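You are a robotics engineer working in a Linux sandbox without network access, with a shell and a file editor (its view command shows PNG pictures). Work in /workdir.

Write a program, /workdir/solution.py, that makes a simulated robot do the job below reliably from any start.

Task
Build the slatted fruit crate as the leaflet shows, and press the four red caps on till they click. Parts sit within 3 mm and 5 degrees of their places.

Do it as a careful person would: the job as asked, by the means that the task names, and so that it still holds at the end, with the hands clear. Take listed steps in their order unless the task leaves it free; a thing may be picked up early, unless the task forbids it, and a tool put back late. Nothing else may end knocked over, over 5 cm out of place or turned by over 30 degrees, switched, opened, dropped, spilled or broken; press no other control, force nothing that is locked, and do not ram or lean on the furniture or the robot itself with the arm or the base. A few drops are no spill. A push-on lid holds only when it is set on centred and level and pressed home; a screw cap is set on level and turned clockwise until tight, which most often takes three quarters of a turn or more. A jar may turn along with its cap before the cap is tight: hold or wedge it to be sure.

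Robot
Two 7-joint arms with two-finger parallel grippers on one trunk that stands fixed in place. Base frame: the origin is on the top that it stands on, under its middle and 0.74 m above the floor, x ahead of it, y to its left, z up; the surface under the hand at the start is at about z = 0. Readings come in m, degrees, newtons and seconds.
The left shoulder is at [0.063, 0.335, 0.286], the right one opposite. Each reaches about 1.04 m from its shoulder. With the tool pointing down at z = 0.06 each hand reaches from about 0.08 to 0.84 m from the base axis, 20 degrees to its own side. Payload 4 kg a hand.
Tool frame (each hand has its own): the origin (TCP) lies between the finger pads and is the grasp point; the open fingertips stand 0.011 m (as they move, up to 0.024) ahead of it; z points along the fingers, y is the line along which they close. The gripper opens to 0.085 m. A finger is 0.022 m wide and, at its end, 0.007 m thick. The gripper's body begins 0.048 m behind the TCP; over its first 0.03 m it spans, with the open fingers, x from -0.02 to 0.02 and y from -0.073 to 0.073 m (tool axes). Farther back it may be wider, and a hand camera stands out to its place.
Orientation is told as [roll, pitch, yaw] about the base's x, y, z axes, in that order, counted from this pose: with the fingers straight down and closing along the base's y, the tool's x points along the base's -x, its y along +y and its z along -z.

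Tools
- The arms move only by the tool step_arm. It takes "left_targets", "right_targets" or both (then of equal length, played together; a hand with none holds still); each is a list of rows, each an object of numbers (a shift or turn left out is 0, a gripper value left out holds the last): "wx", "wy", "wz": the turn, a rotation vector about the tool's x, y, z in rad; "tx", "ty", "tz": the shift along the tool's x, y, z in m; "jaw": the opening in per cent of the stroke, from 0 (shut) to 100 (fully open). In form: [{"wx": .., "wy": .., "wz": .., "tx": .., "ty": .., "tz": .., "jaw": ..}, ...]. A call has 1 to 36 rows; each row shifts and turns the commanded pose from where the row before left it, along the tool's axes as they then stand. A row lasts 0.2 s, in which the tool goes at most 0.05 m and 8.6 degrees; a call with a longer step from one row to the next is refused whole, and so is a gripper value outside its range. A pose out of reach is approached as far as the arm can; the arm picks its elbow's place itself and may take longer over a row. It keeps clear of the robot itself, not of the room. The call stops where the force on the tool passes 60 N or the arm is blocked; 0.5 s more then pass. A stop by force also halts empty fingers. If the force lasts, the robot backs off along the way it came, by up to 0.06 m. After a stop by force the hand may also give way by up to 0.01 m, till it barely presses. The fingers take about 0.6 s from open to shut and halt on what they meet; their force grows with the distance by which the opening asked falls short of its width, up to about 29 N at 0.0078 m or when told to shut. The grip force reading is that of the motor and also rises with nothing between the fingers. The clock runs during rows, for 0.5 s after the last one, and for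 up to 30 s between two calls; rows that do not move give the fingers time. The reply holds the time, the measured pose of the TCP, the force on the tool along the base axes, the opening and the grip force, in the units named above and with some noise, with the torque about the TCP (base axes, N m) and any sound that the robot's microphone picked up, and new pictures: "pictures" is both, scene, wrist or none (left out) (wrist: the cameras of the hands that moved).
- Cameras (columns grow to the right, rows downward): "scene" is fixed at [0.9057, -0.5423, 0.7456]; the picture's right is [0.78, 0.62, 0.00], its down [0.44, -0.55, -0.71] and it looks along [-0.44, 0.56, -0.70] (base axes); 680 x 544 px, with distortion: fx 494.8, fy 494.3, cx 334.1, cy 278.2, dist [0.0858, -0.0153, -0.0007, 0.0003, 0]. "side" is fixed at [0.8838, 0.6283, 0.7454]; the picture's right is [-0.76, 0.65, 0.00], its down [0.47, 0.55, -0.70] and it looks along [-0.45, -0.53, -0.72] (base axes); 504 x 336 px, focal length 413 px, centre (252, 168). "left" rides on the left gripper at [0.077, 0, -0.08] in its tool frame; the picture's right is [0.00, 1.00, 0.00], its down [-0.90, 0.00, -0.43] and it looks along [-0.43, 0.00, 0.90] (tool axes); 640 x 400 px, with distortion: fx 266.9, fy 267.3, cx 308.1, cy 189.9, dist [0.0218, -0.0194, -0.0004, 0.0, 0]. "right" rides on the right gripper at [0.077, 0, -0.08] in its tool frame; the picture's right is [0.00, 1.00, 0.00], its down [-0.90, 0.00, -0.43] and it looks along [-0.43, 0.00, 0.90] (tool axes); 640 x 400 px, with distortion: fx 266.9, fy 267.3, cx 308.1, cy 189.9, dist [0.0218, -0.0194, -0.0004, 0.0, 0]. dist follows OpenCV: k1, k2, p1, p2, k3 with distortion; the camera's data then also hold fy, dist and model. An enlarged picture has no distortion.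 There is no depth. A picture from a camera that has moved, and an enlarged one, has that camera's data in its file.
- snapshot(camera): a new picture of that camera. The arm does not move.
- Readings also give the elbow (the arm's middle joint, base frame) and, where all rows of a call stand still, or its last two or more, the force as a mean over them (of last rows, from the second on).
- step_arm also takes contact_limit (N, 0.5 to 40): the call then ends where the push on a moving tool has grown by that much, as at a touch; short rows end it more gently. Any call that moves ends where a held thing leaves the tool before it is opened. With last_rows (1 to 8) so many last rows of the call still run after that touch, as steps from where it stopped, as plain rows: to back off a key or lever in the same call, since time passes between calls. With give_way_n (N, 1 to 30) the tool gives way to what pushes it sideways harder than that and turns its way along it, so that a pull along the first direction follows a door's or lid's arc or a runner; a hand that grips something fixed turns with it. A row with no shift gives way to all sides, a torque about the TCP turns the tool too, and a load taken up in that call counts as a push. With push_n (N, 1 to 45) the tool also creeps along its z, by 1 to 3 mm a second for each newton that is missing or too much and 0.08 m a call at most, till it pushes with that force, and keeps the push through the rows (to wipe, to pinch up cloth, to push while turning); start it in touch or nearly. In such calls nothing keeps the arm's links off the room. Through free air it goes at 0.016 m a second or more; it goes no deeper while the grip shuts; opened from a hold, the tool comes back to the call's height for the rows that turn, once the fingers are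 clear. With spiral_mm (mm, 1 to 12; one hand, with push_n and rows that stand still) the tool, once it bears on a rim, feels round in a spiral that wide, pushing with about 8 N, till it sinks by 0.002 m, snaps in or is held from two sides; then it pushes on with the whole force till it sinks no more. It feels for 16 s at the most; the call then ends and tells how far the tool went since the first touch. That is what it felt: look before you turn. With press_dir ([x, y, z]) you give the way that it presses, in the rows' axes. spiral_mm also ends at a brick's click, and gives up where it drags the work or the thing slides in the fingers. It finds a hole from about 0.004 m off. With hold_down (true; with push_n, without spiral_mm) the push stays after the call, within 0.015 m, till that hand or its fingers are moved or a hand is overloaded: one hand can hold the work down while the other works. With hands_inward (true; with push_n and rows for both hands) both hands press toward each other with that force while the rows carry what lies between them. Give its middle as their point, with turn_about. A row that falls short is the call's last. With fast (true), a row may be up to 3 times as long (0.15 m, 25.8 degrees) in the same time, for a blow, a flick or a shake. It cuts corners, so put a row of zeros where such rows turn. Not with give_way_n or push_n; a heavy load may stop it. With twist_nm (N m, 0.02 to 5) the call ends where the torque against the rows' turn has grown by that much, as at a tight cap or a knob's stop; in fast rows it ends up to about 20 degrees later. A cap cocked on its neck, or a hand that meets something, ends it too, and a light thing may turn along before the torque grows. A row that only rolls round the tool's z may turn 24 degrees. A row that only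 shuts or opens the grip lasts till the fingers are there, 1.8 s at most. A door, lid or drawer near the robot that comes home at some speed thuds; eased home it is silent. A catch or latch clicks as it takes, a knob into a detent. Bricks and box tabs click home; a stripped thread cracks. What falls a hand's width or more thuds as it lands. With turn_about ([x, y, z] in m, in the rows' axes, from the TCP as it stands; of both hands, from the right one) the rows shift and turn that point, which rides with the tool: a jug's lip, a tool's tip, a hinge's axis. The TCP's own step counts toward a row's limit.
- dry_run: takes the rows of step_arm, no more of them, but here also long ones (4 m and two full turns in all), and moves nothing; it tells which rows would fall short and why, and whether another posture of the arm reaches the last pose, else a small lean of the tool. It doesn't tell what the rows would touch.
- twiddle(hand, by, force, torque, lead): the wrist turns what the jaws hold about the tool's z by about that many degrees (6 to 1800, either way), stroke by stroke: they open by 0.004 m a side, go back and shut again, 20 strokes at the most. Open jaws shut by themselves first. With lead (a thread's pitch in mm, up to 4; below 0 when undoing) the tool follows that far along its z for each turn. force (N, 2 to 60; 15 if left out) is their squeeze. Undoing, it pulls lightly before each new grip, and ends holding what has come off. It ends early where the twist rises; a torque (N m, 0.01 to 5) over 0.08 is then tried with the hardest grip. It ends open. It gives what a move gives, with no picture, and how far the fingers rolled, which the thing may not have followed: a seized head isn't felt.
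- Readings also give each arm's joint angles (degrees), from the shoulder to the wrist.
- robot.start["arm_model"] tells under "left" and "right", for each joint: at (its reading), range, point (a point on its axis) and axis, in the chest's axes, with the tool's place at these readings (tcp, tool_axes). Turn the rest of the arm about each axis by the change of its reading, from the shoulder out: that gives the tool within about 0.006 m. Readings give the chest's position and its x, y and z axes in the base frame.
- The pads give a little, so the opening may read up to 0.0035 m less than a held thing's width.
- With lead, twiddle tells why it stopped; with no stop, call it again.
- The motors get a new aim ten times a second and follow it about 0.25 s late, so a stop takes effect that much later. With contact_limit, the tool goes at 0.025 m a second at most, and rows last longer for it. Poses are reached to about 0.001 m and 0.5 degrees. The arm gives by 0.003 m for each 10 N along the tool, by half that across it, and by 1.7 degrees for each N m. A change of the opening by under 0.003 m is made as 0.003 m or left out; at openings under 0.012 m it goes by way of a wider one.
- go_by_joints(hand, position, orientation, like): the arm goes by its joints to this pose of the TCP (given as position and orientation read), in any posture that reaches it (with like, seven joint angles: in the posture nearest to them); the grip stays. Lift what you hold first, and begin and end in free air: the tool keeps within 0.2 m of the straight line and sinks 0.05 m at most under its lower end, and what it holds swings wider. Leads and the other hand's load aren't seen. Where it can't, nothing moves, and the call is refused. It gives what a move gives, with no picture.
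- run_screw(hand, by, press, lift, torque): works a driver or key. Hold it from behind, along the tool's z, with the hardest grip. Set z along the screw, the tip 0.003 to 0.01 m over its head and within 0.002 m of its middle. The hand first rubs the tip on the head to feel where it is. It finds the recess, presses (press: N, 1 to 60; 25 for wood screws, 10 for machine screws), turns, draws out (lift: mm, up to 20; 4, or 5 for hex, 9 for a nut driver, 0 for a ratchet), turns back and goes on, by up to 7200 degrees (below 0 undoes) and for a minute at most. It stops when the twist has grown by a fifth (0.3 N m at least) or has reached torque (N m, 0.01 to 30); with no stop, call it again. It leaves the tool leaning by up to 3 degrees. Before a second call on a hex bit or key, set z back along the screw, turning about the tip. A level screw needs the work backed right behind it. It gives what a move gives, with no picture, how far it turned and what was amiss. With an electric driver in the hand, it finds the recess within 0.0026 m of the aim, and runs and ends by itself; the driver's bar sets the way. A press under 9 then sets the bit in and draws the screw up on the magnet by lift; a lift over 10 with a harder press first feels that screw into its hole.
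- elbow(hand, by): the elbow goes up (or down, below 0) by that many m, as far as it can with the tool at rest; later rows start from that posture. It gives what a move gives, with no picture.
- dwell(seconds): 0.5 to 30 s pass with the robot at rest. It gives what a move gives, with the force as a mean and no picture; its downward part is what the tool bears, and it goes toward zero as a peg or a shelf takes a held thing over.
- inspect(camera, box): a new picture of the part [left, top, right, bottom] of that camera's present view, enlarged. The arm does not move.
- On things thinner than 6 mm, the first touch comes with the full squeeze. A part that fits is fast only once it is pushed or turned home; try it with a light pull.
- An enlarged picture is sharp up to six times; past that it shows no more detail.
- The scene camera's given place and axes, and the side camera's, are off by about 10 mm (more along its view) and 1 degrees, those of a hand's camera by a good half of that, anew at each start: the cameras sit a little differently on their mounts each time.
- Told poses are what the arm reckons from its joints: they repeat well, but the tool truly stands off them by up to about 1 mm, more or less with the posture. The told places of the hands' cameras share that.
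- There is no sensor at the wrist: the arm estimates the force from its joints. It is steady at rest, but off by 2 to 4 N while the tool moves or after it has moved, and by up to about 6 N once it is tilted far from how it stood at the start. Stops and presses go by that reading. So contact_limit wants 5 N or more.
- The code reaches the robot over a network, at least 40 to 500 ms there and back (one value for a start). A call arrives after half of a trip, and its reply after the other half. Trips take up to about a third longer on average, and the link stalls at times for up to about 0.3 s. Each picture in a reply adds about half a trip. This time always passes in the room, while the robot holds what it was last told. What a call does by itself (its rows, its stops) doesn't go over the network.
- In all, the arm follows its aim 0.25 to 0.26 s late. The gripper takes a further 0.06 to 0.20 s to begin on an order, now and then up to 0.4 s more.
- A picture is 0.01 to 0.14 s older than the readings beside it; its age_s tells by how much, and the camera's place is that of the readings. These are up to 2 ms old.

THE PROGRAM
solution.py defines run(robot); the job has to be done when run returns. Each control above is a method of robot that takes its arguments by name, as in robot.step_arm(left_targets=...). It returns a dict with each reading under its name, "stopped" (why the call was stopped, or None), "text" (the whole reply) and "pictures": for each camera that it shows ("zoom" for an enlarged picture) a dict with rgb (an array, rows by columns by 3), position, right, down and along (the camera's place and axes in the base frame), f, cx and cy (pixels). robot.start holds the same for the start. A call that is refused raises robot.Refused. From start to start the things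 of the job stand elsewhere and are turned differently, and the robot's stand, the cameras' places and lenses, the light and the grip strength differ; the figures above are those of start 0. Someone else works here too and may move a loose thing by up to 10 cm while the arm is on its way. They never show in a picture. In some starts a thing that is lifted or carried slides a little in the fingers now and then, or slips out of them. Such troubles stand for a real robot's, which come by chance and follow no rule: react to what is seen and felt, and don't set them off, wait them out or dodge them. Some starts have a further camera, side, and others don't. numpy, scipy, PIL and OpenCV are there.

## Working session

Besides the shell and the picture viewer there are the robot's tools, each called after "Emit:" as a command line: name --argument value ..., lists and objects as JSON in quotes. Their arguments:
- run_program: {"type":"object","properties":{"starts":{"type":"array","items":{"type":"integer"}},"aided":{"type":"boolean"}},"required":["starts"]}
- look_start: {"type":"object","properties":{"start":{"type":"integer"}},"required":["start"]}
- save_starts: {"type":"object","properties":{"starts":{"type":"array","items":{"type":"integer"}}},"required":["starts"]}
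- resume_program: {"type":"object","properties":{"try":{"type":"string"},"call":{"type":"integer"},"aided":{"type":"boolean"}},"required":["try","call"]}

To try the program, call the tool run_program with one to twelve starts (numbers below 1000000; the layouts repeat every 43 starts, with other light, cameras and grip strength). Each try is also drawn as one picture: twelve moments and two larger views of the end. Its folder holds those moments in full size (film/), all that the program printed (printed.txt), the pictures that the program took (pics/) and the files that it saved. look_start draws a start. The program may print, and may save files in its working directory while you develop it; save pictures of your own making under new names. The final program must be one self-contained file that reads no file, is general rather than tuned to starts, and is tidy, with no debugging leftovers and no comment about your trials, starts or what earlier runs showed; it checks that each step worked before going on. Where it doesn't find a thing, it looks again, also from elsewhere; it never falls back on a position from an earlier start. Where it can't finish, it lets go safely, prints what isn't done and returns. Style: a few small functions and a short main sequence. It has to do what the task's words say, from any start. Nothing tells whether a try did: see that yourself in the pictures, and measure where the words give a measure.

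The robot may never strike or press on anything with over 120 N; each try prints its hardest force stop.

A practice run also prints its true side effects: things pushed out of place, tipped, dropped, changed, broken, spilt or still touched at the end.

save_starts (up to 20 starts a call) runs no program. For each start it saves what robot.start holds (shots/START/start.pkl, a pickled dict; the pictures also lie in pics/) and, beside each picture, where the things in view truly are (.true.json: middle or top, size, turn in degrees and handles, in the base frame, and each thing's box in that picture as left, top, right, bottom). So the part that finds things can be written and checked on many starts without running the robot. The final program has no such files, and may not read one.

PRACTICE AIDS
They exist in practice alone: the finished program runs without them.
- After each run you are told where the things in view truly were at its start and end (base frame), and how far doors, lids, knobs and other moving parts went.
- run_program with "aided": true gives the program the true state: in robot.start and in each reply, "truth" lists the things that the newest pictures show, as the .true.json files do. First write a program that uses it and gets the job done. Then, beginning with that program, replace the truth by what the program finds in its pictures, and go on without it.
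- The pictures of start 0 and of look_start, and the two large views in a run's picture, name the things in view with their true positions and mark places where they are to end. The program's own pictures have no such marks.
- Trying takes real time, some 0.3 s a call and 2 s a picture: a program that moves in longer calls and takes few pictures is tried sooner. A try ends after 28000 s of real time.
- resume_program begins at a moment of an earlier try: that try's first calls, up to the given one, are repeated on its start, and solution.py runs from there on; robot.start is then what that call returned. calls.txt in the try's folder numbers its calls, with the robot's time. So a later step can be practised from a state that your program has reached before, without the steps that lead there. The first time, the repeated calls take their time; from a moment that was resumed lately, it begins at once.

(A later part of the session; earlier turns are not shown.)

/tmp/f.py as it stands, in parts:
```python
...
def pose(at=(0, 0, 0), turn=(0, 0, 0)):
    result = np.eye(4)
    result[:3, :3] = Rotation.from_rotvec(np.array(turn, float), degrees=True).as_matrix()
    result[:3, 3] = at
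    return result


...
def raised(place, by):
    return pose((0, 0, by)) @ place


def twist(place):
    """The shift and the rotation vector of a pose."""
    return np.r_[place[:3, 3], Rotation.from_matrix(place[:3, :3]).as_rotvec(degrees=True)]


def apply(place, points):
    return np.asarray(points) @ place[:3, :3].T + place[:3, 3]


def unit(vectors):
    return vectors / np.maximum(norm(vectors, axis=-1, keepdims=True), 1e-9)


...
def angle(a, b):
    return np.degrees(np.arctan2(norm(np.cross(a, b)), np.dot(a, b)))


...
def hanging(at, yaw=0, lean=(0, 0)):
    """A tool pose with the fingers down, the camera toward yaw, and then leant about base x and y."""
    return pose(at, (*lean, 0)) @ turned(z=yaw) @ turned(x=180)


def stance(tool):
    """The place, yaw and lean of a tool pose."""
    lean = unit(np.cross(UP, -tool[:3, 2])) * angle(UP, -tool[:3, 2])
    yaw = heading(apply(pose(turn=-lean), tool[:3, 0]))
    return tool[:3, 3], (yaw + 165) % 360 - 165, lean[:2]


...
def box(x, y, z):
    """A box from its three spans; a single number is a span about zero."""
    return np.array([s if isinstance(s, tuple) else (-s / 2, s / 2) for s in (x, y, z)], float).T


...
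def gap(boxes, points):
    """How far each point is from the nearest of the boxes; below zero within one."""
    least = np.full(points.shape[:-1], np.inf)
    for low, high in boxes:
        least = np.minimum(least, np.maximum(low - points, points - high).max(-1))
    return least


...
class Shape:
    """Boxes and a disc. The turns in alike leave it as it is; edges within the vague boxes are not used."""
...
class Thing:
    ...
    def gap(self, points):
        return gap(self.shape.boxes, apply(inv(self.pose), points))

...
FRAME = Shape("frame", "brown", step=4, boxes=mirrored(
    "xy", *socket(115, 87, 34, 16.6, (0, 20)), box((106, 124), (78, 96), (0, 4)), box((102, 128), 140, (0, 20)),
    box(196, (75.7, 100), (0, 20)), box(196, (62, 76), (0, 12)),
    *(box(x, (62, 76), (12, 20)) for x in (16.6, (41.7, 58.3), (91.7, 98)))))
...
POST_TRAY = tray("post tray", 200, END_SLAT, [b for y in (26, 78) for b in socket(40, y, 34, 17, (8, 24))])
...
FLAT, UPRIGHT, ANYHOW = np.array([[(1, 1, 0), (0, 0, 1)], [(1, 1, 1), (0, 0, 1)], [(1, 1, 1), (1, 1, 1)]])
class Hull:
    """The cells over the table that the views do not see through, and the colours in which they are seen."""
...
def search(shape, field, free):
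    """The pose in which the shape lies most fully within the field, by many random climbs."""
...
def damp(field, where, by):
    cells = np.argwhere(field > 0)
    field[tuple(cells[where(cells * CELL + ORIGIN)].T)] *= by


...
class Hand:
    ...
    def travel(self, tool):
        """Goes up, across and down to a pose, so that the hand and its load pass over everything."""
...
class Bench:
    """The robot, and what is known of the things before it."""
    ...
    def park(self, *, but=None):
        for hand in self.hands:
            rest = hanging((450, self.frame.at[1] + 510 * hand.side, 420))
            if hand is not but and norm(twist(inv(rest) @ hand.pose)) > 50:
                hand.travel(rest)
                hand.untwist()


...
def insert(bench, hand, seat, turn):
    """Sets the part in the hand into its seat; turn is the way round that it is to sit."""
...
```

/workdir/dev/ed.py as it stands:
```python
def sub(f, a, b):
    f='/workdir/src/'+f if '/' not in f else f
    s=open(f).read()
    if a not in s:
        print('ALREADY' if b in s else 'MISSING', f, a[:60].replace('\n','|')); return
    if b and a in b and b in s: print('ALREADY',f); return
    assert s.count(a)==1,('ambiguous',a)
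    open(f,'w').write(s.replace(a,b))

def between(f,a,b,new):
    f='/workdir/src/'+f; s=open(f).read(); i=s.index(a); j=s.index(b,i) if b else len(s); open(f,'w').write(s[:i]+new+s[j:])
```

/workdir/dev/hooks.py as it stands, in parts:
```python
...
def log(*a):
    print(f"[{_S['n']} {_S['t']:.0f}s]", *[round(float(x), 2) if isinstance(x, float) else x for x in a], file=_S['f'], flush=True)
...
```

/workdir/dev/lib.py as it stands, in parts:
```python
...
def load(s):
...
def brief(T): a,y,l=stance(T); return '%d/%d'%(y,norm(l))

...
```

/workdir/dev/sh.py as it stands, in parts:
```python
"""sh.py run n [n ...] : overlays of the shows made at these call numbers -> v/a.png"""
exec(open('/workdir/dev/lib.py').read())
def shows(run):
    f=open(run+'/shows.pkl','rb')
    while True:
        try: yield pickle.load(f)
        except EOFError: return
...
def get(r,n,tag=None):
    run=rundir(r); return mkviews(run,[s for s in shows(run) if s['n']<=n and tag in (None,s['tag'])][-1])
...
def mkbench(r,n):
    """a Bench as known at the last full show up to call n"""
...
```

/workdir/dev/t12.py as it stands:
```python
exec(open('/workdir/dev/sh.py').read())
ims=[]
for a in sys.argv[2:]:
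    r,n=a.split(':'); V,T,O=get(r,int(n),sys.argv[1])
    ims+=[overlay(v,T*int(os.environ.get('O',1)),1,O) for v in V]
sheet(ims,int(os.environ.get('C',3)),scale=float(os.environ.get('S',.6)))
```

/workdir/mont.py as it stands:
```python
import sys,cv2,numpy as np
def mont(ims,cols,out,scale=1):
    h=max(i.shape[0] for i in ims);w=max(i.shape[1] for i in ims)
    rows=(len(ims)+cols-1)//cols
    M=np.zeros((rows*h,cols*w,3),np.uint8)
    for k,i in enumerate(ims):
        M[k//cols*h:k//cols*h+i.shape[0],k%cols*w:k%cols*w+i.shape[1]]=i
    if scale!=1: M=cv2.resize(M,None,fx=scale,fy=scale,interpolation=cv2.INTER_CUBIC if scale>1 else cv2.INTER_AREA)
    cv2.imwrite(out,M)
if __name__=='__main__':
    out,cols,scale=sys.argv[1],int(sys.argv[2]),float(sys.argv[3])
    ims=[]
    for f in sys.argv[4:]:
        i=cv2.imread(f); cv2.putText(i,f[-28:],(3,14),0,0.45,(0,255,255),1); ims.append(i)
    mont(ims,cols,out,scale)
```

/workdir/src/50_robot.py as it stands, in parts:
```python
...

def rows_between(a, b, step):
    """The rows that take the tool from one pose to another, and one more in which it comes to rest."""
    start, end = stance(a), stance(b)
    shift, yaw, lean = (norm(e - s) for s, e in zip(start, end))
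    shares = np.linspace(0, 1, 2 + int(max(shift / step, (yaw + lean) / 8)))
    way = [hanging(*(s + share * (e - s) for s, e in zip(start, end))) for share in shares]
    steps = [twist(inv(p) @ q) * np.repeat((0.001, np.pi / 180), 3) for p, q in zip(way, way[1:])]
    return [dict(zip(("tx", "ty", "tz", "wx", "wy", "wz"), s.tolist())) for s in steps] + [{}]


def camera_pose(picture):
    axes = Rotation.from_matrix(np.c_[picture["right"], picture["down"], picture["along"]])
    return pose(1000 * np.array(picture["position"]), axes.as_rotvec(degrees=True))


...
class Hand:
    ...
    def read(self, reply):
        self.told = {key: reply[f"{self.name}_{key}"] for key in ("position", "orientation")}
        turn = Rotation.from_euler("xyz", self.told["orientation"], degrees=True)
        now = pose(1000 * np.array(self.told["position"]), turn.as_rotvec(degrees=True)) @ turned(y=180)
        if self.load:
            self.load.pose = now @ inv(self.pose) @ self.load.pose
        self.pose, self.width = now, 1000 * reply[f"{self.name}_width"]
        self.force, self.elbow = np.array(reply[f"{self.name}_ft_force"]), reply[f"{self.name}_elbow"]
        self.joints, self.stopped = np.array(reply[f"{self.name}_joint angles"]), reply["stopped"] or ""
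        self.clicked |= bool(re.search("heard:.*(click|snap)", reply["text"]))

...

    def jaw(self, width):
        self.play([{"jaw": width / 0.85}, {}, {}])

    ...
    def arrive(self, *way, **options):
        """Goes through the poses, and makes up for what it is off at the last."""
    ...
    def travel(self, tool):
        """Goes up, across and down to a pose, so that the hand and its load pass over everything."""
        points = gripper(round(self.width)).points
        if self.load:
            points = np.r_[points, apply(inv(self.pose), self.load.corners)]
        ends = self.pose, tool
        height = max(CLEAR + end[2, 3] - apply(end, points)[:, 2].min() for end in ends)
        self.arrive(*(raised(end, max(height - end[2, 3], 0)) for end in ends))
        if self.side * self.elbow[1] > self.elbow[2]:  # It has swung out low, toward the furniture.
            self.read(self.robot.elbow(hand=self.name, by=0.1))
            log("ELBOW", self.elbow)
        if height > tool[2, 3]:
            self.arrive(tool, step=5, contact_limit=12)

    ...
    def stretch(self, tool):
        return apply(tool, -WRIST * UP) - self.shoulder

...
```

```bash
cd /workdir && grep -l "hardest press" runs/*/log.txt; grep -c ELBOW runs/0{24,25,28,30}*/log.txt | grep -v ':0'; cat > /tmp/j3.py <<'EOF'
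import numpy as np, glob, pickle
np.set_printoptions(precision=0,suppress=True,linewidth=200)
for d in sorted(glob.glob('/workdir/runs/02[458]_*'))+sorted(glob.glob('/workdir/runs/030_*')):
    try: J=np.loadtxt(d+'/joints.txt')
    except Exception: continue
    if J.shape[1]<27: continue
    out=[]
    for name,s,q,p,e in (('L',1,J[:,1:8],J[:,15:18],J[:,21:24]),('R',-1,J[:,8:15],J[:,18:21],J[:,24:27])):
        m=s*e[:,1]-e[:,2]; k=m.argmax()
        out.append(f"{name} elbow {1000*e[k]} n{int(J[k,0])} j6min {q[:,5].min():.0f} j5max {abs(q[:,4]).max():.0f}")
    print(d[-12:],' | '.join(out))
EOF
python3 /tmp/j3.py
```

```text
runs/023_start20/log.txt
runs/030_start90/log.txt
runs/025_start24/log.txt:1
runs/025_start26/log.txt:2
runs/025_start27/log.txt:1
runs/025_start29/log.txt:2
runs/025_start43/log.txt:4
runs/025_start55/log.txt:1
runs/025_start56/log.txt:2
runs/025_start63/log.txt:1
runs/028_start65/log.txt:1
runs/028_start67/log.txt:1
runs/028_start71/log.txt:2
runs/030_start86/log.txt:1
runs/030_start87/log.txt:1
/024_start14 L elbow [233. 405. 662.] n1 j6min 73 j5max 21 | R elbow [ 228. -477.  643.] n4 j6min 69 j5max 6
/024_start23 L elbow [184. 403. 681.] n5 j6min 70 j5max 18 | R elbow [ 179. -295.  688.] n4 j6min 84 j5max 14
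/024_start26 L elbow [145. 496. 663.] n5 j6min 83 j5max 26 | R elbow [ 239. -338.  667.] n4 j6min 76 j5max 20
/024_start28 L elbow [183. 425. 677.] n2 j6min 78 j5max 13 | R elbow [ 222. -353.  674.] n4 j6min 84 j5max 16
s/024_start3 L elbow [243. 305. 664.] n2 j6min 70 j5max 34 | R elbow [ 239. -404.  659.] n4 j6min 69 j5max 15
s/024_start6 L elbow [230. 332. 671.] n2 j6min 71 j5max 27 | R elbow [ 261. -333.  656.] n4 j6min 75 j5max 26
/024_start66 L elbow [199. 392. 678.] n5 j6min 67 j5max 15 | R elbow [ 175. -296.  689.] n4 j6min 71 j5max 13
s/024_start9 L elbow [179. 401. 683.] n5 j6min 73 j5max 7 | R elbow [ 192. -294.  684.] n4 j6min 81 j5max 16
/025_start23 L elbow [185. 405. 681.] n5 j6min 70 j5max 18 | R elbow [ 178. -294.  688.] n5 j6min 84 j5max 14
/025_start24 L elbow [288. 595. 520.] n456 j6min 28 j5max 56 | R elbow [ 350. -415.  579.] n1042 j6min 23 j5max 49
/025_start25 L elbow [335. 495. 559.] n413 j6min 30 j5max 56 | R elbow [ 182. -585.  597.] n1020 j6min 37 j5max 66
/025_start26 L elbow [407. 536. 405.] n289 j6min 34 j5max 63 | R elbow [ 416. -407.  497.] n833 j6min 21 j5max 57
/025_start27 L elbow [385. 505. 488.] n935 j6min 23 j5max 56 | R elbow [ 312. -357.  622.] n941 j6min 21 j5max 82
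/025_start28 L elbow [350. 464. 561.] n416 j6min 45 j5max 54 | R elbow [ 380. -368.  556.] n430 j6min 45 j5max 42
/025_start29 L elbow [260. 627. 507.] n520 j6min 33 j5max 58 | R elbow [ 425. -426.  473.] n397 j6min 29 j5max 55
/025_start43 L elbow [306. 594. 502.] n1007 j6min 3 j5max 68 | R elbow [ 366. -579.  434.] n1004 j6min 26 j5max 56
/025_start53 L elbow [421. 401. 489.] n889 j6min 24 j5max 47 | R elbow [ 321. -441.  597.] n1013 j6min 27 j5max 44
/025_start55 L elbow [267. 586. 548.] n489 j6min 5 j5max 67 | R elbow [ 393. -440.  519.] n836 j6min 29 j5max 65
/025_start56 L elbow [383. 518. 479.] n261 j6min 19 j5max 50 | R elbow [ 315. -454.  597.] n1002 j6min 2 j5max 68
/025_start63 L elbow [353. 524. 518.] n594 j6min 35 j5max 72 | R elbow [ 220. -552.  606.] n1023 j6min -2 j5max 63
028_start106 L elbow [434. 353. 477.] n736 j6min 36 j5max 50 | R elbow [ 385. -466.  516.] n226 j6min 29 j5max 51
/028_start45 L elbow [423. 271. 490.] n880 j6min 24 j5max 57 | R elbow [ 367. -322.  573.] n141 j6min 18 j5max 66
/028_start57 L elbow [403. 357. 528.] n240 j6min 47 j5max 44 | R elbow [ 367. -467.  539.] n313 j6min 16 j5max 34
/028_start58 L elbow [427. 371. 487.] n877 j6min 19 j5max 51 | R elbow [ 226. -444.  655.] n846 j6min 21 j5max 59
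/028_start59 L elbow [192. 577. 600.] n104 j6min 50 j5max 62 | R elbow [ 355. -379.  582.] n155 j6min 51 j5max 38
/028_start62 L elbow [388. 396. 540.] n636 j6min 25 j5max 36 | R elbow [ 398. -297.  534.] n143 j6min 26 j5max 47
/028_start64 L elbow [427. 430. 465.] n794 j6min 40 j5max 58 | R elbow [ 415. -330.  512.] n837 j6min 21 j5max 45
/028_start65 L elbow [306. 553. 545.] n289 j6min 22 j5max 51 | R elbow [ 385. -257.  543.] n37 j6min 30 j5max 67
/028_start67 L elbow [321. 549. 533.] n923 j6min 25 j5max 51 | R elbow [ 346. -402.  586.] n792 j6min 23 j5max 50
/028_start70 L elbow [337. 515. 543.] n868 j6min 19 j5max 40 | R elbow [ 381. -457.  527.] n547 j6min 44 j5max 64
/028_start71 L elbow [388. 501. 487.] n807 j6min 34 j5max 58 | R elbow [ 160. -443.  679.] n904 j6min 28 j5max 80
/028_start72 L elbow [339. 529. 530.] n324 j6min 38 j5max 60 | R elbow [ 284. -447.  623.] n874 j6min 26 j5max 57
030_start102 L elbow [393. 473. 500.] n713 j6min 32 j5max 49 | R elbow [ 417. -289.  505.] n382 j6min 24 j5max 48
/030_start57 L elbow [347. 532. 518.] n340 j6min 42 j5max 59 | R elbow [ 388. -422.  533.] n37 j6min 17 j5max 52
/030_start59 L elbow [413. 502. 437.] n808 j6min 31 j5max 73 | R elbow [ 329. -460.  582.] n482 j6min 28 j5max 49
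/030_start72 L elbow [315. 503. 573.] n325 j6min 33 j5max 54 | R elbow [ 262. -422.  643.] n856 j6min 26 j5max 58
/030_start86 L elbow [365. 519. 506.] n294 j6min -4 j5max 44 | R elbow [ 323. -372.  612.] n611 j6min 23 j5max 57
/030_start87 L elbow [391. 542. 437.] n368 j6min 14 j5max 109 | R elbow [ 148. -422.  687.] n900 j6min 21 j5max 48
/030_start89 L elbow [200. 571. 602.] n314 j6min -117 j5max 158 | R elbow [ 265. -458.  630.] n488 j6min 25 j5max 52
/030_start90 L elbow [378. 602. 333.] n843 j6min -94 j5max 58 | R elbow [ 386. -413.  538.] n141 j6min 25 j5max 50
/030_start91 L elbow [443. 448. 416.] n769 j6min 28 j5max 53 | R elbow [ 318. -404.  610.] n644 j6min 27 j5max 57
/030_start92 L elbow [391. 486. 494.] n697 j6min 8 j5max 110 | R elbow [ 295. -544.  562.] n399 j6min 36 j5max 64
/030_start93 L elbow [410. 472. 472.] n517 j6min 34 j5max 72 | R elbow [ 180. -458.  668.] n859 j6min 20 j5max 44
/030_start94 L elbow [400. 491. 474.] n785 j6min 11 j5max 70 | R elbow [ 240. -461.  643.] n833 j6min 28 j5max 63
```

View /workdir/runs/030_start90/film.png

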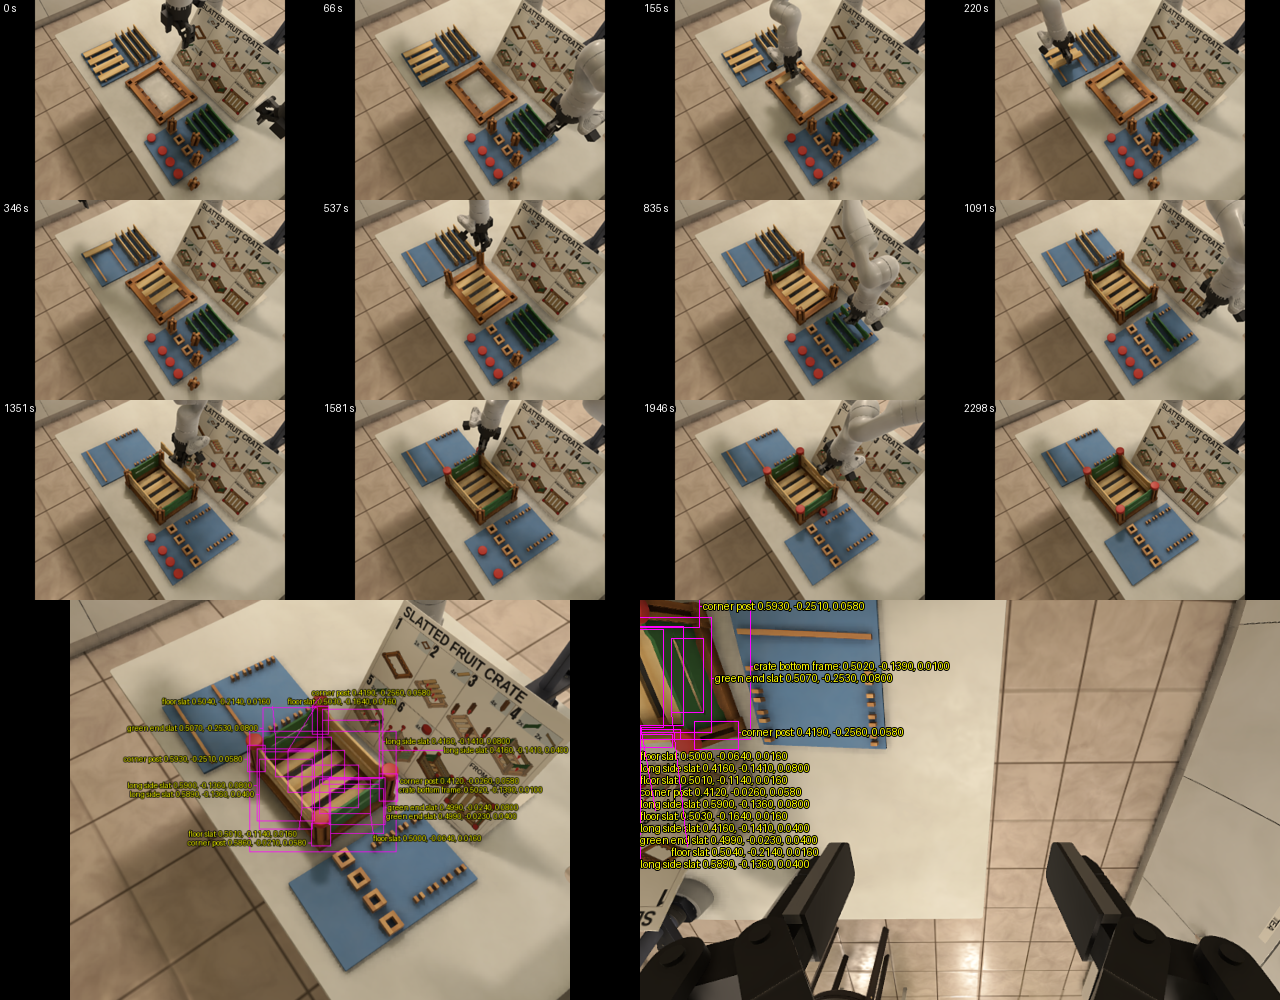

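```bash
cd /workdir && export OMP_NUM_THREADS=1 && ls runs/030_start90/film; python3 mont.py v/b.png 2 0.9 $(ls runs/030_start90/film/* | sed -n '10p;12p'); S=0.5 C=4 python3 dev/t12.py survey 030_start90:875; cat runs/023_start20/log.txt | grep -m2 -B3 "hardest press" | cut -c1-250
```

```text
00_0s.png
01_66s.png
02_155s.png
03_220s.png
04_346s.png
05_537s.png
06_835s.png
07_1091s.png
08_1351s.png
09_1581s.png
10_1946s.png
11_2298s.png
[1122 2665s] SETBACK the cap does not go into its seat
[1122 2665s] caught the cap does not go into its seat
[1122 2665s] set_down cap [628.75 314.87   7.99] 44.76
[1124 2679s]   reply  the left forearm leant on something, up to 37 N hardest press of base, trunk or arm so far: 37 N
[1124 2679s] short left [ 4.03 -4.53 -6.72  0.79 -0.3   0.17] [626.42 323.    57.82] -77.96 [-32.03  -7.56]
[1125 2680s]   reply stopped in row 4 (left hand): the arm was blocked (forearm on something outside) the left forearm leant on something, up to 69 N hardest press of base, trunk or arm so far: 69 N stops so far: 1
```

View /workdir/v/a.png

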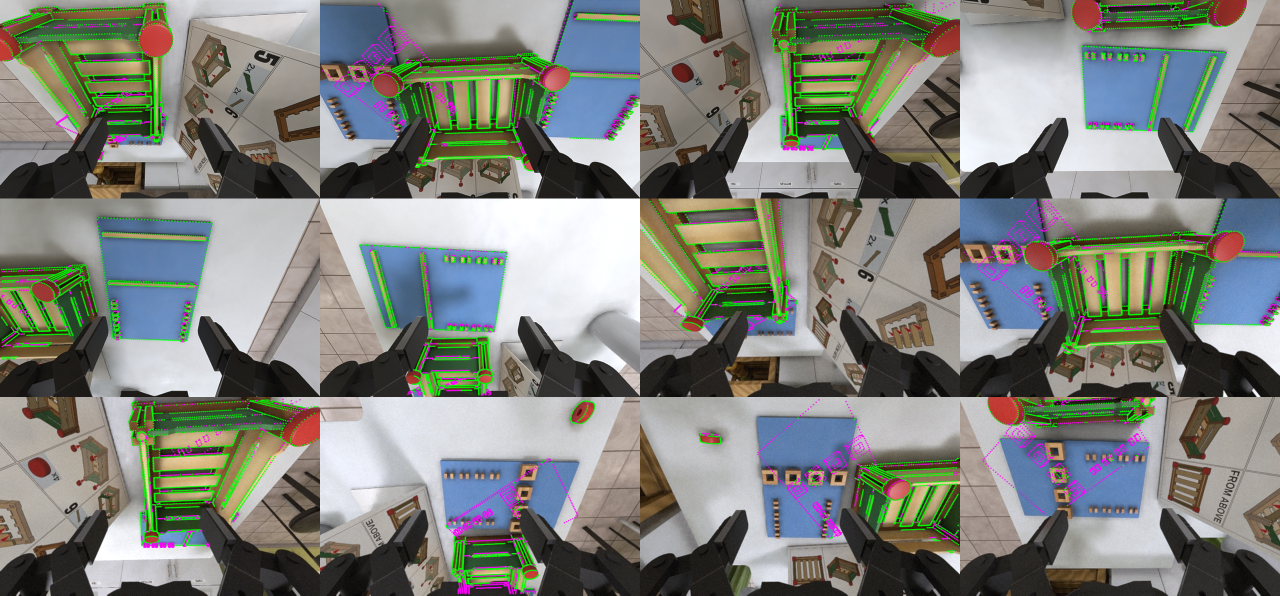

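View /workdir/v/b.png

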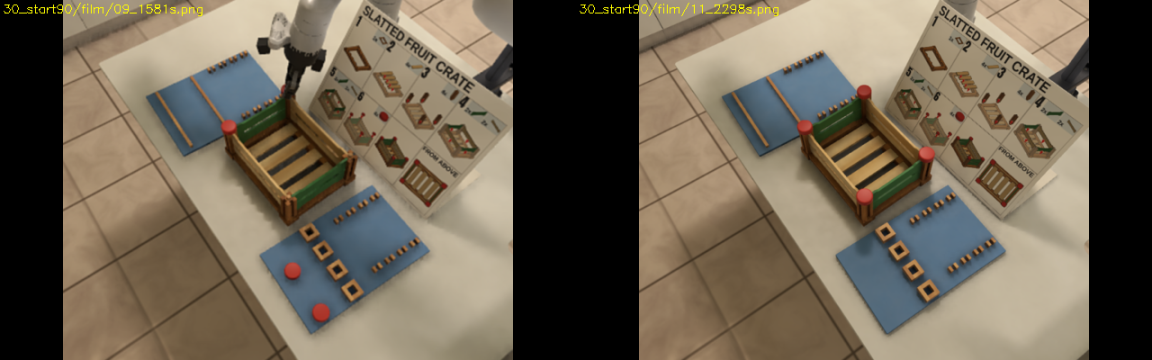

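```bash
cd /workdir && cat > /tmp/e4.py <<'EOF'
import sys; sys.path.insert(0,'/workdir/dev')
from ed import *
if 'def poses_between' not in open('/workdir/src/50_robot.py').read():
    between('50_robot.py','def rows_between','def camera_pose','''def poses_between(a, b, steps):
    """Poses from one to the other, evenly spaced in more than that many steps."""
    return [hanging(*(start + share * (end - start) for start, end in zip(stance(a), stance(b))))
            for share in np.linspace(0, 1, 2 + int(steps))]


def rows_between(a, b, step):
    """The rows that take the tool from one pose to another, and one more in which it comes to rest."""
    shift, yaw, lean = (norm(end - start) for start, end in zip(stance(a), stance(b)))
    way = poses_between(a, b, max(shift / step, (yaw + lean) / 8))
    steps = [twist(inv(p) @ q) * np.repeat((0.001, np.pi / 180), 3) for p, q in zip(way, way[1:])]
    return [dict(zip(("tx", "ty", "tz", "wx", "wy", "wz"), s.tolist())) for s in steps] + [{}]


''')
sub('50_robot.py','''        self.force, self.elbow = np.array(reply[f"{self.name}_ft_force"]), reply[f"{self.name}_elbow"]
''','''        self.force, self.elbow = np.array(reply[f"{self.name}_ft_force"]), 1000 * np.array(reply[f"{self.name}_elbow"])
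''')
sub('50_robot.py','''    def jaw(self, width):
''','''    def lift_elbow(self):
        """Takes the elbow up again if it has swung out, toward the furniture, as it does when the tool leans."""
        if abs(np.cross(unit(self.stretch(self.pose) * (1, 1, 0)), self.elbow - self.shoulder)[2]) > 170:
            log("ELBOW", self.name, self.elbow)
            self.read(self.robot.elbow(hand=self.name, by=0.2))

    def jaw(self, width):
''')
sub('50_robot.py','''        self.arrive(*(raised(end, max(height - end[2, 3], 0)) for end in ends))
        if self.side * self.elbow[1] > self.elbow[2]:  # It has swung out low, toward the furniture.
            self.read(self.robot.elbow(hand=self.name, by=0.1))
            log("ELBOW", self.elbow)
''','''        up, over = (raised(end, max(height - end[2, 3], 0)) for end in ends)
        stages = poses_between(up, over, angle(up[:3, 2], over[:3, 2]) / 26)
        for stage in zip(stages, stages[1:]):
            self.arrive(*stage)
            self.lift_elbow()
''')
EOF
python3 /tmp/e4.py; export OMP_NUM_THREADS=1; cat > /tmp/g.py <<'EOF'
exec(open('/workdir/dev/sh.py').read())
seqs=[]
for d in sorted(glob.glob('/workdir/runs/02[58]_*'))+sorted(glob.glob('/workdir/runs/030_*')):
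    S=list(shows(d))
    for i,s in enumerate(S):
        if s['tag']=='pass' and i+2<len(S) and S[i+2]['tag']=='sight':
            st=[x['views'][0][3] for x in (S[i-1],s,S[i+2])]
            g=0 if not st[0][0][2] else 1
            seqs.append((os.path.basename(d),s['n'],g,st[0][g][0],st[1][g][0],st[1][1-g][0],st[2][1-g][0]))
            print(len(seqs)-1,*seqs[-1][:3],[brief(p) for p in seqs[-1][3:]])
pickle.dump(seqs,open('/tmp/seqs.pkl','wb'))
EOF
python3 /tmp/g.py;  awk '($1>=280 && $1<=297) {print $1,"|",$2,$3,$4,$5,$6,$7,$8,"|",$16,$17,$18,"| elbow",$22,$23,$24}' runs/030_start89/joints.txt | uniq -f1
```

```text
0 025_start24 467 1 ['-94/0', '90/44', '-89/45', '1/0']
1 025_start25 333 1 ['-6/0', '90/45', '0/44', '0/0']
2 025_start25 705 0 ['2/20', '11/44', '0/44', '0/12']
3 025_start26 294 1 ['-32/0', '-90/45', '0/44', '1/0']
4 025_start26 345 1 ['-4/0', '-89/45', '0/44', '1/0']
5 025_start27 298 1 ['67/1', '-89/45', '0/45', '0/0']
6 025_start27 347 1 ['96/6', '-89/45', '0/45', '0/0']
7 025_start27 694 1 ['0/0', '0/45', '0/45', '0/0']
8 025_start27 943 1 ['-68/26', '122/69', '-57/68', '14/24']
9 025_start29 449 1 ['-89/4', '0/45', '0/44', '0/0']
10 025_start29 538 1 ['-56/0', '101/44', '0/44', '0/11']
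11 025_start29 589 1 ['-97/0', '-89/45', '0/45', '0/0']
12 025_start29 638 1 ['68/0', '-89/45', '0/44', '0/0']
13 025_start43 343 1 ['-2/0', '-89/45', '-89/44', '9/0']
14 025_start43 647 0 ['-14/0', '-11/45', '0/44', '9/12']
15 025_start43 1010 0 ['12/13', '42/68', '-105/68', '39/35']
16 025_start53 639 1 ['-95/0', '-12/44', '0/44', '-3/11']
17 025_start55 327 1 ['-18/0', '-77/45', '0/44', '7/11']
18 025_start55 540 1 ['-76/0', '101/44', '0/44', '7/12']
19 025_start55 1172 1 ['-73/8', '57/69', '-122/69', '52/24']
20 025_start56 266 1 ['-5/0', '-90/45', '0/44', '4/0']
21 025_start56 318 1 ['84/0', '-90/44', '0/44', '4/0']
22 025_start56 365 1 ['-11/26', '-90/44', '0/45', '4/0']
23 025_start56 995 0 ['65/23', '-122/69', '57/69', '-70/24']
24 025_start63 337 1 ['-92/0', '90/45', '0/44', '-2/0']
25 025_start63 599 1 ['-89/0', '0/45', '0/44', '-2/0']
26 028_start106 364 1 ['-92/0', '90/45', '0/44', '-2/0']
27 028_start45 250 1 ['14/0', '-90/44', '0/45', '-4/0']
28 028_start45 300 1 ['77/0', '89/45', '-89/44', '-4/0']
29 028_start45 693 0 ['43/9', '-12/44', '0/45', '-4/12']
30 028_start58 309 1 ['13/0', '-89/45', '0/44', '0/0']
31 028_start58 355 1 ['10/0', '90/44', '89/44', '0/0']
32 028_start65 307 1 ['6/0', '-89/45', '0/45', '-18/0']
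33 028_start65 354 0 ['-29/0', '-90/45', '0/44', '-18/0']
34 028_start67 285 1 ['86/0', '-89/44', '0/44', '1/0']
35 028_start67 554 1 ['-90/1', '11/45', '0/45', '1/11']
36 028_start67 688 0 ['-80/5', '11/45', '0/45', '91/12']
37 028_start70 287 1 ['68/0', '-90/44', '0/44', '0/0']
38 028_start71 327 1 ['-64/0', '-90/44', '-90/44', '-2/0']
39 028_start72 217 1 ['-56/0', '90/45', '0/44', '0/0']
40 028_start72 267 1 ['-97/0', '-78/44', '0/44', '0/12']
41 028_start72 317 1 ['68/0', '-89/45', '0/45', '0/0']
42 030_start102 294 1 ['-93/0', '-90/38', '-90/38', '-12/11']
43 030_start57 333 1 ['62/0', '-90/44', '0/44', '-1/0']
44 030_start59 294 1 ['-94/0', '-89/45', '-90/44', '-12/0']
45 030_start72 221 1 ['-56/0', '89/44', '0/44', '1/0']
46 030_start72 271 1 ['-97/0', '-78/45', '0/44', '0/12']
47 030_start72 318 1 ['68/0', '-90/45', '0/44', '0/0']
48 030_start72 520 0 ['-86/15', '0/45', '0/45', '-89/0']
49 030_start86 299 1 ['-1/0', '-90/45', '-89/44', '9/0']
50 030_start86 348 1 ['34/23', '-90/44', '0/45', '10/0']
51 030_start87 373 1 ['-65/0', '-89/44', '0/44', '0/0']
52 030_start89 603 1 ['-94/6', '0/44', '0/44', '5/0']
53 030_start90 894 1 ['-10/7', '-101/44', '0/45', '17/12']
54 030_start93 400 1 ['24/0', '0/45', '0/44', '3/0']
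55 030_start94 291 1 ['-4/0', '-90/45', '0/45', '-1/0']
280 | 10.0 18.4 -23.8 105.5 8.6 58.1 52.9 | 0.3968 0.147 0.2098 | elbow 0.1888 0.3131 0.686
282 | 13.0 30.4 0.1 83.9 -0.3 65.6 -12.5 | 0.5466 0.2155 0.2102 | elbow 0.2679 0.287 0.649
284 | 24.7 11.0 20.3 114.3 -4.4 55.3 -92.6 | 0.3962 0.2855 0.2103 | elbow 0.1371 0.301 0.6989
286 | 24.7 11.0 20.3 114.3 -4.4 55.3 -92.6 | 0.3963 0.2855 0.2102 | elbow 0.137 0.301 0.6981
287 | 21.1 8.2 5.1 142.0 -7.1 -2.8 -46.8 | 0.4298 0.226 0.1689 | elbow 0.118 0.3131 0.702
288 | -21.5 26.3 -48.4 144.9 -50.5 -27.3 -1.8 | 0.4304 0.2256 0.1239 | elbow 0.227 0.4041 0.6651
290 | -17.7 38.2 -46.9 143.2 -45.7 -38.2 -4.0 | 0.4539 0.2191 0.0859 | elbow 0.3022 0.4149 0.6189
291 | -17.8 38.3 -47.0 143.3 -45.6 -38.3 -4.1 | 0.4539 0.2191 0.086 | elbow 0.3022 0.4149 0.6189
292 | -18.6 29.7 -46.1 141.6 -51.6 -28.8 0.0 | 0.4541 0.2185 0.1162 | elbow 0.251 0.4021 0.6541
293 | 3.7 46.1 -64.8 79.9 -150.2 -83.2 107.9 | 0.4034 0.0234 0.2265 | elbow 0.3589 0.3199 0.5819
294 | 4.5 52.0 -60.2 87.6 -145.2 -71.5 105.8 | 0.4044 0.0236 0.136 | elbow 0.388 0.3131 0.5491
297 | 4.7 53.2 -59.2 89.8 -143.3 -68.0 104.7 | 0.4038 0.0239 0.1149 | elbow 0.393 0.311 0.542
```

```bash
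cd /workdir && export OMP_NUM_THREADS=1 && grep -n "lift_elbow" src/*.py && python3 - <<'EOF'
import pickle,numpy as np
S=pickle.load(open('/tmp/seqs.pkl','rb'))
sel=[(k,S[k][2],[np.round(p,5).tolist() for p in S[k][3:]]) for k in (3,8,15,19,23,51,10)]
open('/workdir/dev/x5.py','w').write(f'''

SEQ = {sel!r}
def run(robot):
    bench = Bench(robot); bench.park()
    def fix(p):
        p = np.array(p); p[:3, :3] = Rotation.from_matrix(p[:3, :3]).as_matrix(); p[2, 3] = max(p[2, 3], 180); return p
    def rep(tag, h): log(tag, h.name, h.joints, h.elbow, h.pose[:3, 3])
    _le = Hand.lift_elbow
    def le(h):
        p = h.pose; rep("  stage", h); _le(h)
        if p is not h.pose: rep("  lifted", h); log("   moved", twist(inv(p) @ h.pose))
    Hand.lift_elbow = le
    for k, g, ps in SEQ:
        giver, taker = bench.hands[g], bench.hands[1 - g]
        log("seq", k)
        giver.travel(hanging((480, 10, 200), -80 * giver.side))
        giver.travel(fix(ps[1]))
        taker.travel(fix(ps[2]))
        bench.park(but=taker)
        taker.travel(hanging((480, -100, 200), *stance(fix(ps[3]))[1:]))
        bench.park()
''')
EOF
./mk dev/x5.py
```

```text
src/50_robot.py:93:    def lift_elbow(self):
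src/50_robot.py:128:            self.lift_elbow()
```

Emit:
run_program --starts '[90]'

```text
start 90: the program ran to its end; ended at 293 s after 93 calls; force stops 0; side effects: none; picture: runs/031_start90/film.png
truly, at the start (base frame, m): crate bottom frame middle [0.502, -0.139, 0.01], turned 92.0 degrees; floor slat middle [0.615, -0.506, 0.02], turned 88.0 degrees; corner post middle [0.576, 0.043, 0.062], turned 88.0 degrees; long side slat middle [0.505, -0.421, 0.028], turned 88.0 degrees; green end slat middle [0.503, 0.123, 0.028], turned 88.0 degrees; floor slat middle [0.617, -0.452, 0.02], turned 88.0 degrees; corner post middle [0.645, 0.258, 0.052], turned -9.0 degrees; long side slat middle [0.471, -0.419, 0.028], turned 88.0 degrees; green end slat middle [0.468, 0.124, 0.028], turned 88.0 degrees; floor slat middle [0.619, -0.398, 0.02], turned 88.0 degrees; corner post middle [0.54, 0.14, 0.06], turned 143.0 degrees; long side slat middle [0.436, -0.418, 0.028], turned 88.0 degrees; green end slat middle [0.433, 0.125, 0.028], turned 88.0 degrees; floor slat middle [0.622, -0.344, 0.02], turned 88.0 degrees; corner post middle [0.581, 0.199, 0.062], turned 88.0 degrees; long side slat middle [0.401, -0.417, 0.028], turned 88.0 degrees
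truly, at the end (base frame, m): crate bottom frame middle [0.502, -0.139, 0.01], turned 92.0 degrees; floor slat middle [0.615, -0.506, 0.02], turned 88.0 degrees; corner post middle [0.576, 0.043, 0.062], turned 88.0 degrees; long side slat middle [0.505, -0.421, 0.028], turned 88.0 degrees; green end slat middle [0.503, 0.123, 0.028], turned 88.0 degrees; floor slat middle [0.617, -0.452, 0.02], turned 88.0 degrees; corner post middle [0.645, 0.258, 0.052], turned -9.0 degrees; long side slat middle [0.471, -0.419, 0.028], turned 88.0 degrees; green end slat middle [0.468, 0.124, 0.028], turned 88.0 degrees; floor slat middle [0.619, -0.398, 0.02], turned 88.0 degrees; corner post middle [0.54, 0.14, 0.06], turned 143.0 degrees; long side slat middle [0.436, -0.418, 0.028], turned 88.0 degrees; green end slat middle [0.433, 0.125, 0.028], turned 88.0 degrees; floor slat middle [0.622, -0.344, 0.02], turned 88.0 degrees; corner post middle [0.581, 0.199, 0.062], turned 88.0 degrees; long side slat middle [0.401, -0.417, 0.028], turned 88.0 degrees
```

```bash
cd /workdir && W=130 ./L 031_start90 0 60 'ELBOW' | sed -E 's/\.[0-9]*//g' | head -90; grep moved runs/031_start90/log.txt | cut -c1-80 | head -20; grep reply runs/031_start90/log.txt | head
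```

```text
[5] seq 3
[6] stage left [16 40 -37 77 24 70 24] [319 260 610] [479 10 199]
[7] stage left [-5 38 -51 89 13 51 42] [314 363 620] [489 14 216]
[8] stage left [-27 49 -68 99 6 36 62] [334 483 565] [499 19 234]
[9] lifted left [1 30 -15 100 -50 50 109] [272 330 649] [499 18 234]
[9] moved [0 0 0 -0 -0 -0]
[10] stage right [-14 17 6 78 -22 92 22] [182 -368 686 ] [475 -358 367]
[11] stage right [1 22 -3 94 -47 68 16] [221 -331 674 ] [499 -85 314]
[12] stage left [3 14 3 89 -24 76 51 ] [167 330 692 ] [474 204 327]
[13] stage left [2 11 14 73 -2 96 11] [144 331 697] [451 387 420]
[14] stage right [16 22 1 92 -25 62 -3 ] [216 -289 673] [489 -92 257]
[15] stage right [33 28 8 89 -4 62 -23] [230 -222 655] [479 -100 199]
[16] short right [-1 -1 -3 0 0 -0 ] [450 -631 420 ] 0 [-0 -0]
[17] stage right [-25 26 25 52 -11 102 45] [231 -417 661 ] [450 -632 419]
[17] seq 8
[18] stage left [32 35 -8 78 5 67 39] [266 206 630] [479 9 200 ]
[19] stage left [23 28 -1 92 -25 52 2] [245 257 656] [486 14 212]
[20] stage left [10 29 -1 102 -59 54 -26] [266 296 650] [491 16 223]
[21] stage left [1 39 -1 107 -80 70 -66] [329 328 609] [497 21 235]
[22] stage right [-17 23 22 72 -26 100 17] [217 -385 671] [468 -453 365]
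[23] stage right [-8 24 19 92 -47 91 -0] [234 -360 666] [485 -274 314]
[24] stage right [-0 37 9 105 -74 83 -4] [315 -338 621] [501 -97 261]
[25] stage left [-1 21 5 100 -50 73 -53] [215 338 677 ] [481 143 297]
[26] stage left [-3 13 5 85 -24 85 -28] [160 341 694 ] [466 266 358]
[27] stage left [-5 10 3 73 -0 95 9] [137 343 699 ] [449 387 420]
[28] stage right [9 24 12 110 -66 61 11 ] [235 -306 666] [494 -98 241]
[29] stage right [24 16 12 114 -47 36 13] [173 -284 689] [487 -98 220]
[30] stage right [55 17 28 115 -4 25 -12 ] [137 -226 686 ] [480 -100 199]
[31] stage right [-14 29 49 52 -23 105 53] [265 -392 648] [449 -632 420]
[31] seq 15
[32] stage right [49 37 18 75 -11 69 49] [231 -141 620] [482 10 198]
[33] stage right [32 29 10 91 -32 54 61] [236 -222 653 ] [488 -0 211]
[34] stage right [14 29 2 101 -60 55 81] [264 -280 649] [493 -8 224]
[35] stage right [-0 39 -4 106 -78 68 96] [328 -336 609] [499 -18 236]
[36] stage left [-13 14 -2 83 -21 86 48] [158 359 694] [466 290 367 ]
[37] stage left [-20 22 -12 95 -42 75 94] [207 392 674] [483 193 314]
[38] stage left [-24 40 -26 104 -61 63 150] [302 447 610 ] [501 96 261]
[39] stage right [-7 23 11 97 -48 82 63] [226 -357 672] [481 -223 297]
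[40] stage right [-14 20 20 76 -26 97 48] [205 -373 678] [466 -426 360]
[41] stage right [-22 27 30 52 -13 103 47] [239 -412 657] [450 -632 419]
[42] stage left [8 37 -7 88 -48 66 43] [311 298 621] [490 -2 230]
[43] stage left [33 53 11 52 -40 92 -60] [345 144 535 ] [479 -100 200]
[44] stage left [25 26 16 75 -20 91 -27] [231 256 663 ] [463 143 310]
[45] stage left [7 10 20 73 -3 95 12] [141 325 699 ] [448 388 420]
[45] seq 19
[46] stage left [35 34 -3 78 2 66 41] [259 197 632] [480 9 198]
[47] stage left [23 28 -1 92 -25 52 23] [244 256 657] [487 13 213]
[48] stage left [7 30 -6 102 -57 52 15] [273 309 648] [494 16 223]
[49] stage left [-4 40 -9 106 -77 66 -3] [332 354 606] [501 21 235]
[50] stage right [-10 24 34 72 -30 102 -0] [232 -367 667] [466 -452 367]
[51] stage right [1 26 34 93 -51 95 -38] [249 -330 661] [481 -274 313 ]
[52] stage right [10 38 26 107 -79 92 -66] [322 -287 612] [497 -95 263]
[53] stage left [-5 22 -0 99 -49 71 -11] [216 352 676 ] [484 143 296]
[54] stage left [-6 13 2 85 -23 84 -7] [159 346 694 ] [466 265 358]
[55] stage left [-6 10 3 73 -0 95 9] [139 343 698] [450 388 419]
[56] stage right [21 24 26 111 -67 63 9] [228 -269 667 ] [488 -96 232]
[57] stage right [36 17 20 113 -36 34 63] [169 -258 686] [479 -100 201]
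[59] stage right [-13 30 51 53 -23 105 54] [267 -390 647] [449 -632 418]
[59] seq 23
[60] stage right [51 36 21 76 -13 69 51] [224 -135 621 ] [480 10 200]
[9 26s]    moved [ 0.07  0.    0.21 -0.03 -0.   -0.07]
```

```bash
cd /workdir && python3 - <<'EOF'
import glob,re
R=[]
for f in glob.glob('runs/0[23]*/log.txt'):
    for l in open(f):
        m=re.search(r'^\[(\d+).*\] tray (\w+) tray \[(.*?)\] \[(.*?)\]',l)
        if m:
            s=[float(x) for x in m[4].split()]; R.append((max(s),len(s),f[5:-8],m[1],m[2]))
R.sort(); print(len(R)); [print(r) for r in R[:14]]
print(sorted([r for r in R if r[1]>4 and r[2]>'025'],key=lambda r:-r[1])[:20])
EOF
cat dev/t15.py
```

```text
508
(0.15, 36, '030_start90', '875', 'post')
(0.32, 12, '025_start26', '590', 'post')
(0.41, 12, '025_start29', '384', 'wood')
(0.41, 12, '025_start29', '428', 'wood')
(0.47, 12, '023_start20', '998', 'wood')
(0.5, 36, '028_start58', '680', 'wood')
(0.5, 36, '028_start58', '865', 'wood')
(0.6, 12, '025_start55', '474', 'wood')
(0.74, 12, '025_start27', '33', 'wood')
(0.75, 12, '025_start28', '32', 'wood')
(0.75, 36, '030_start89', '33', 'wood')
(0.76, 12, '025_start24', '32', 'wood')
(0.76, 36, '030_start102', '32', 'wood')
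(0.77, 36, '026_start28', '32', 'wood')
[(0.15, 36, '030_start90', '875', 'post'), (0.5, 36, '028_start58', '680', 'wood'), (0.5, 36, '028_start58', '865', 'wood'), (0.75, 36, '030_start89', '33', 'wood'), (0.76, 36, '030_start102', '32', 'wood'), (0.77, 36, '026_start28', '32', 'wood'), (0.78, 36, '028_start67', '32', 'wood'), (0.79, 36, '030_start91', '32', 'wood'), (0.8, 36, '026_start28', '76', 'wood'), (0.8, 36, '030_start59', '33', 'wood'), (0.81, 36, '028_start70', '32', 'wood'), (0.83, 36, '026_start29', '32', 'wood'), (0.84, 36, '030_start93', '33', 'wood'), (0.85, 36, '030_start90', '32', 'wood'), (0.85, 36, '030_start92', '33', 'wood'), (0.86, 36, '028_start106', '32', 'wood'), (0.87, 36, '028_start64', '32', 'wood'), (0.88, 36, '028_start65', '32', 'wood'), (0.89, 36, '030_start87', '72', 'wood'), (0.9, 36, '028_start45', '32', 'wood')]
"""re-run the search for the parts that are not in slots, on saved surveys"""
exec(open('/workdir/dev/sh.py').read())
k0,m=int(sys.argv[1]),2
jobs=[]
for run in sorted(glob.glob('/workdir/runs/023_start*')+glob.glob('/workdir/runs/018_start*')):
    if not os.path.getsize(run+'/shows.pkl'): continue
    S=[s['n'] for s in shows(run) if s['tag']=='survey']
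    drops=[int(l.split()[0][1:]) for l in open(run+'/log.txt') if 'SETBACK' in l and 'slipped' in l]
    jobs+=[(os.path.basename(run),n) for n in sorted({S[0],*(min([n for n in S if n>d] or [S[0]]) for d in drops)})]
for r,n in [(a.split(":")[0],int(a.split(":")[1])) for a in sys.argv[2:]] or jobs[k0::m]:
    V,T,O=get(r,n,'survey'); b=mkbench(r,n)
    slots=[b.trays[i].pose@p for i in (0,2) for tr in (WOOD_TRAY,POST_TRAY) if tr.board is b.trays[i].shape for _,p in tr.slots]
    old=[t for t in b.loose if min(norm(t.at-p[:3,3]) for p in slots)>4]; b.loose=[t for t in b.loose if t not in old]; keep=list(b.loose)
    t0=time.time(); take_stock(b,Hull(V[:12])); new=[t for t in b.loose if t not in keep]
    diff=lambda A,B:[(a.shape.name,a.at.round().tolist()) for a in A if not any(a.shape is c.shape and norm(a.at-c.at)<3 for c in B)]
    print(r,n,len(V),round(time.time()-t0),'LOST' if diff(old,new) else '',*diff(old,new),'NEW' if diff(new,old) else '',*diff(new,old),flush=True)
```

```bash
cd /workdir && export OMP_NUM_THREADS=1 && cat > dev/t20.py <<'EOF'
"""first guesses of the trays: rim probes against area probes"""
exec(open('/workdir/dev/sh.py').read())
AREA=Shape("tray", "blue", [box(310, 4, (0, 8)) + (0, y, 0) for y in range(-90, 91, 30)],step=6)
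for a in sys.argv[1:]:
    r,n=a.split(':'); n=int(n)
    V,T,O=get(r,n,'survey'); b=mkbench(r,n); true=mkbench(r,35).trays[::2]; hull=Hull(V[:12]); out=[]
    for shape,mask in ((POST_TRAY.board,0),(POST_TRAY.board,1),(AREA,1)):
        known=list(b.crate); o=[]
        for k in range(2):
            field=hull.field("blue", known) + hull.field("pale", known) / 2
            if mask: damp(field, lambda cells: gap([FRAME.bounds], apply(inv(b.frame.pose), cells)) < 0, 0)
            p=search(shape, field, FLAT)
            t=min(true,key=lambda t:norm(t.at-p[:3,3])); e=twist(inv(t.pose)@p); o.append('%s %d %d %d'%(t.shape.name[0],e[0],e[1],(e[5]+90)%180-90))
            known+= [t]+[x for x in b.things if x is not t and x.shape.colour=='pale' and gap([t.shape.bounds+box(0,0,(0,50))],apply(inv(t.pose),x.at))<=0.1]
        out.append(', '.join(o))
    print(a,' | '.join(out),flush=True)
EOF
(timeout 550 python3 dev/t20.py 030_start90:875 025_start26:590 025_start29:384 028_start58:680 025_start27:33 025_start28:32 030_start89:33 > /tmp/o1 &  timeout 550 python3 dev/t20.py 025_start29:428 028_start58:865 025_start55:474 030_start102:32 028_start67:32 030_start91:32 028_start70:32 > /tmp/o2; wait); cat /tmp/o1 /tmp/o2
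```

```text
030_start90:875 w 0 12 0, p -1 0 0 | w 0 11 0, p -2 0 0 | w -3 -17 -1, p 10 5 0
025_start26:590 w 0 10 0, p 0 0 0 | p 0 0 0, w -1 12 0 | w 3 -20 1, p -14 -2 0
025_start29:384 w 0 2 -1, p 1 1 0 | w 0 11 0, p 1 1 0 | w -1 12 0, p -5 -7 -6
028_start58:680 w 0 11 0, p 6 -100 -80 | w 0 10 0, p 0 -39 0 | w 20 -12 -1, p 17 -5 -1
025_start27:33 p -8 0 0, w 2 6 1 | p 0 0 0, w 1 5 2 | p 17 -12 10, w 3 19 0
025_start28:32 w -1 10 0, p 0 1 0 | p 0 0 0, w -1 13 0 | w 12 4 -6, p 3 -20 -9
030_start89:33 p 0 0 0, w 0 11 0 | p 0 0 0, w 0 9 0 | p 26 0 3, w 11 20 0
025_start29:428 w 11 -53 87, p 1 1 0 | w 0 8 0, p 1 1 0 | w 5 13 0, p 7 3 3
028_start58:865 w 0 12 0, p -1 1 0 | w 0 9 0, p 49 77 85 | w 1 -11 3, p 2 1 2
025_start55:474 p 0 0 0, w -5 0 -5 | p 0 0 0, w -3 7 2 | w 3 21 0, p 4 3 0
030_start102:32 w 0 12 0, p -1 0 0 | w 0 12 0, p -1 0 0 | w 2 20 1, p 0 -2 -2
028_start67:32 w -1 11 0, p -1 0 0 | w 0 10 1, p 0 -1 0 | p 6 -6 0, w -3 14 -1
030_start91:32 w -1 11 0, p -1 0 0 | w -1 9 0, p 0 1 0 | w 3 20 0, p 1 -2 -3
028_start70:32 w 0 12 0, p 0 0 0 | p 0 0 0, w 0 9 0 | p -1 2 2, w -4 5 -6
```

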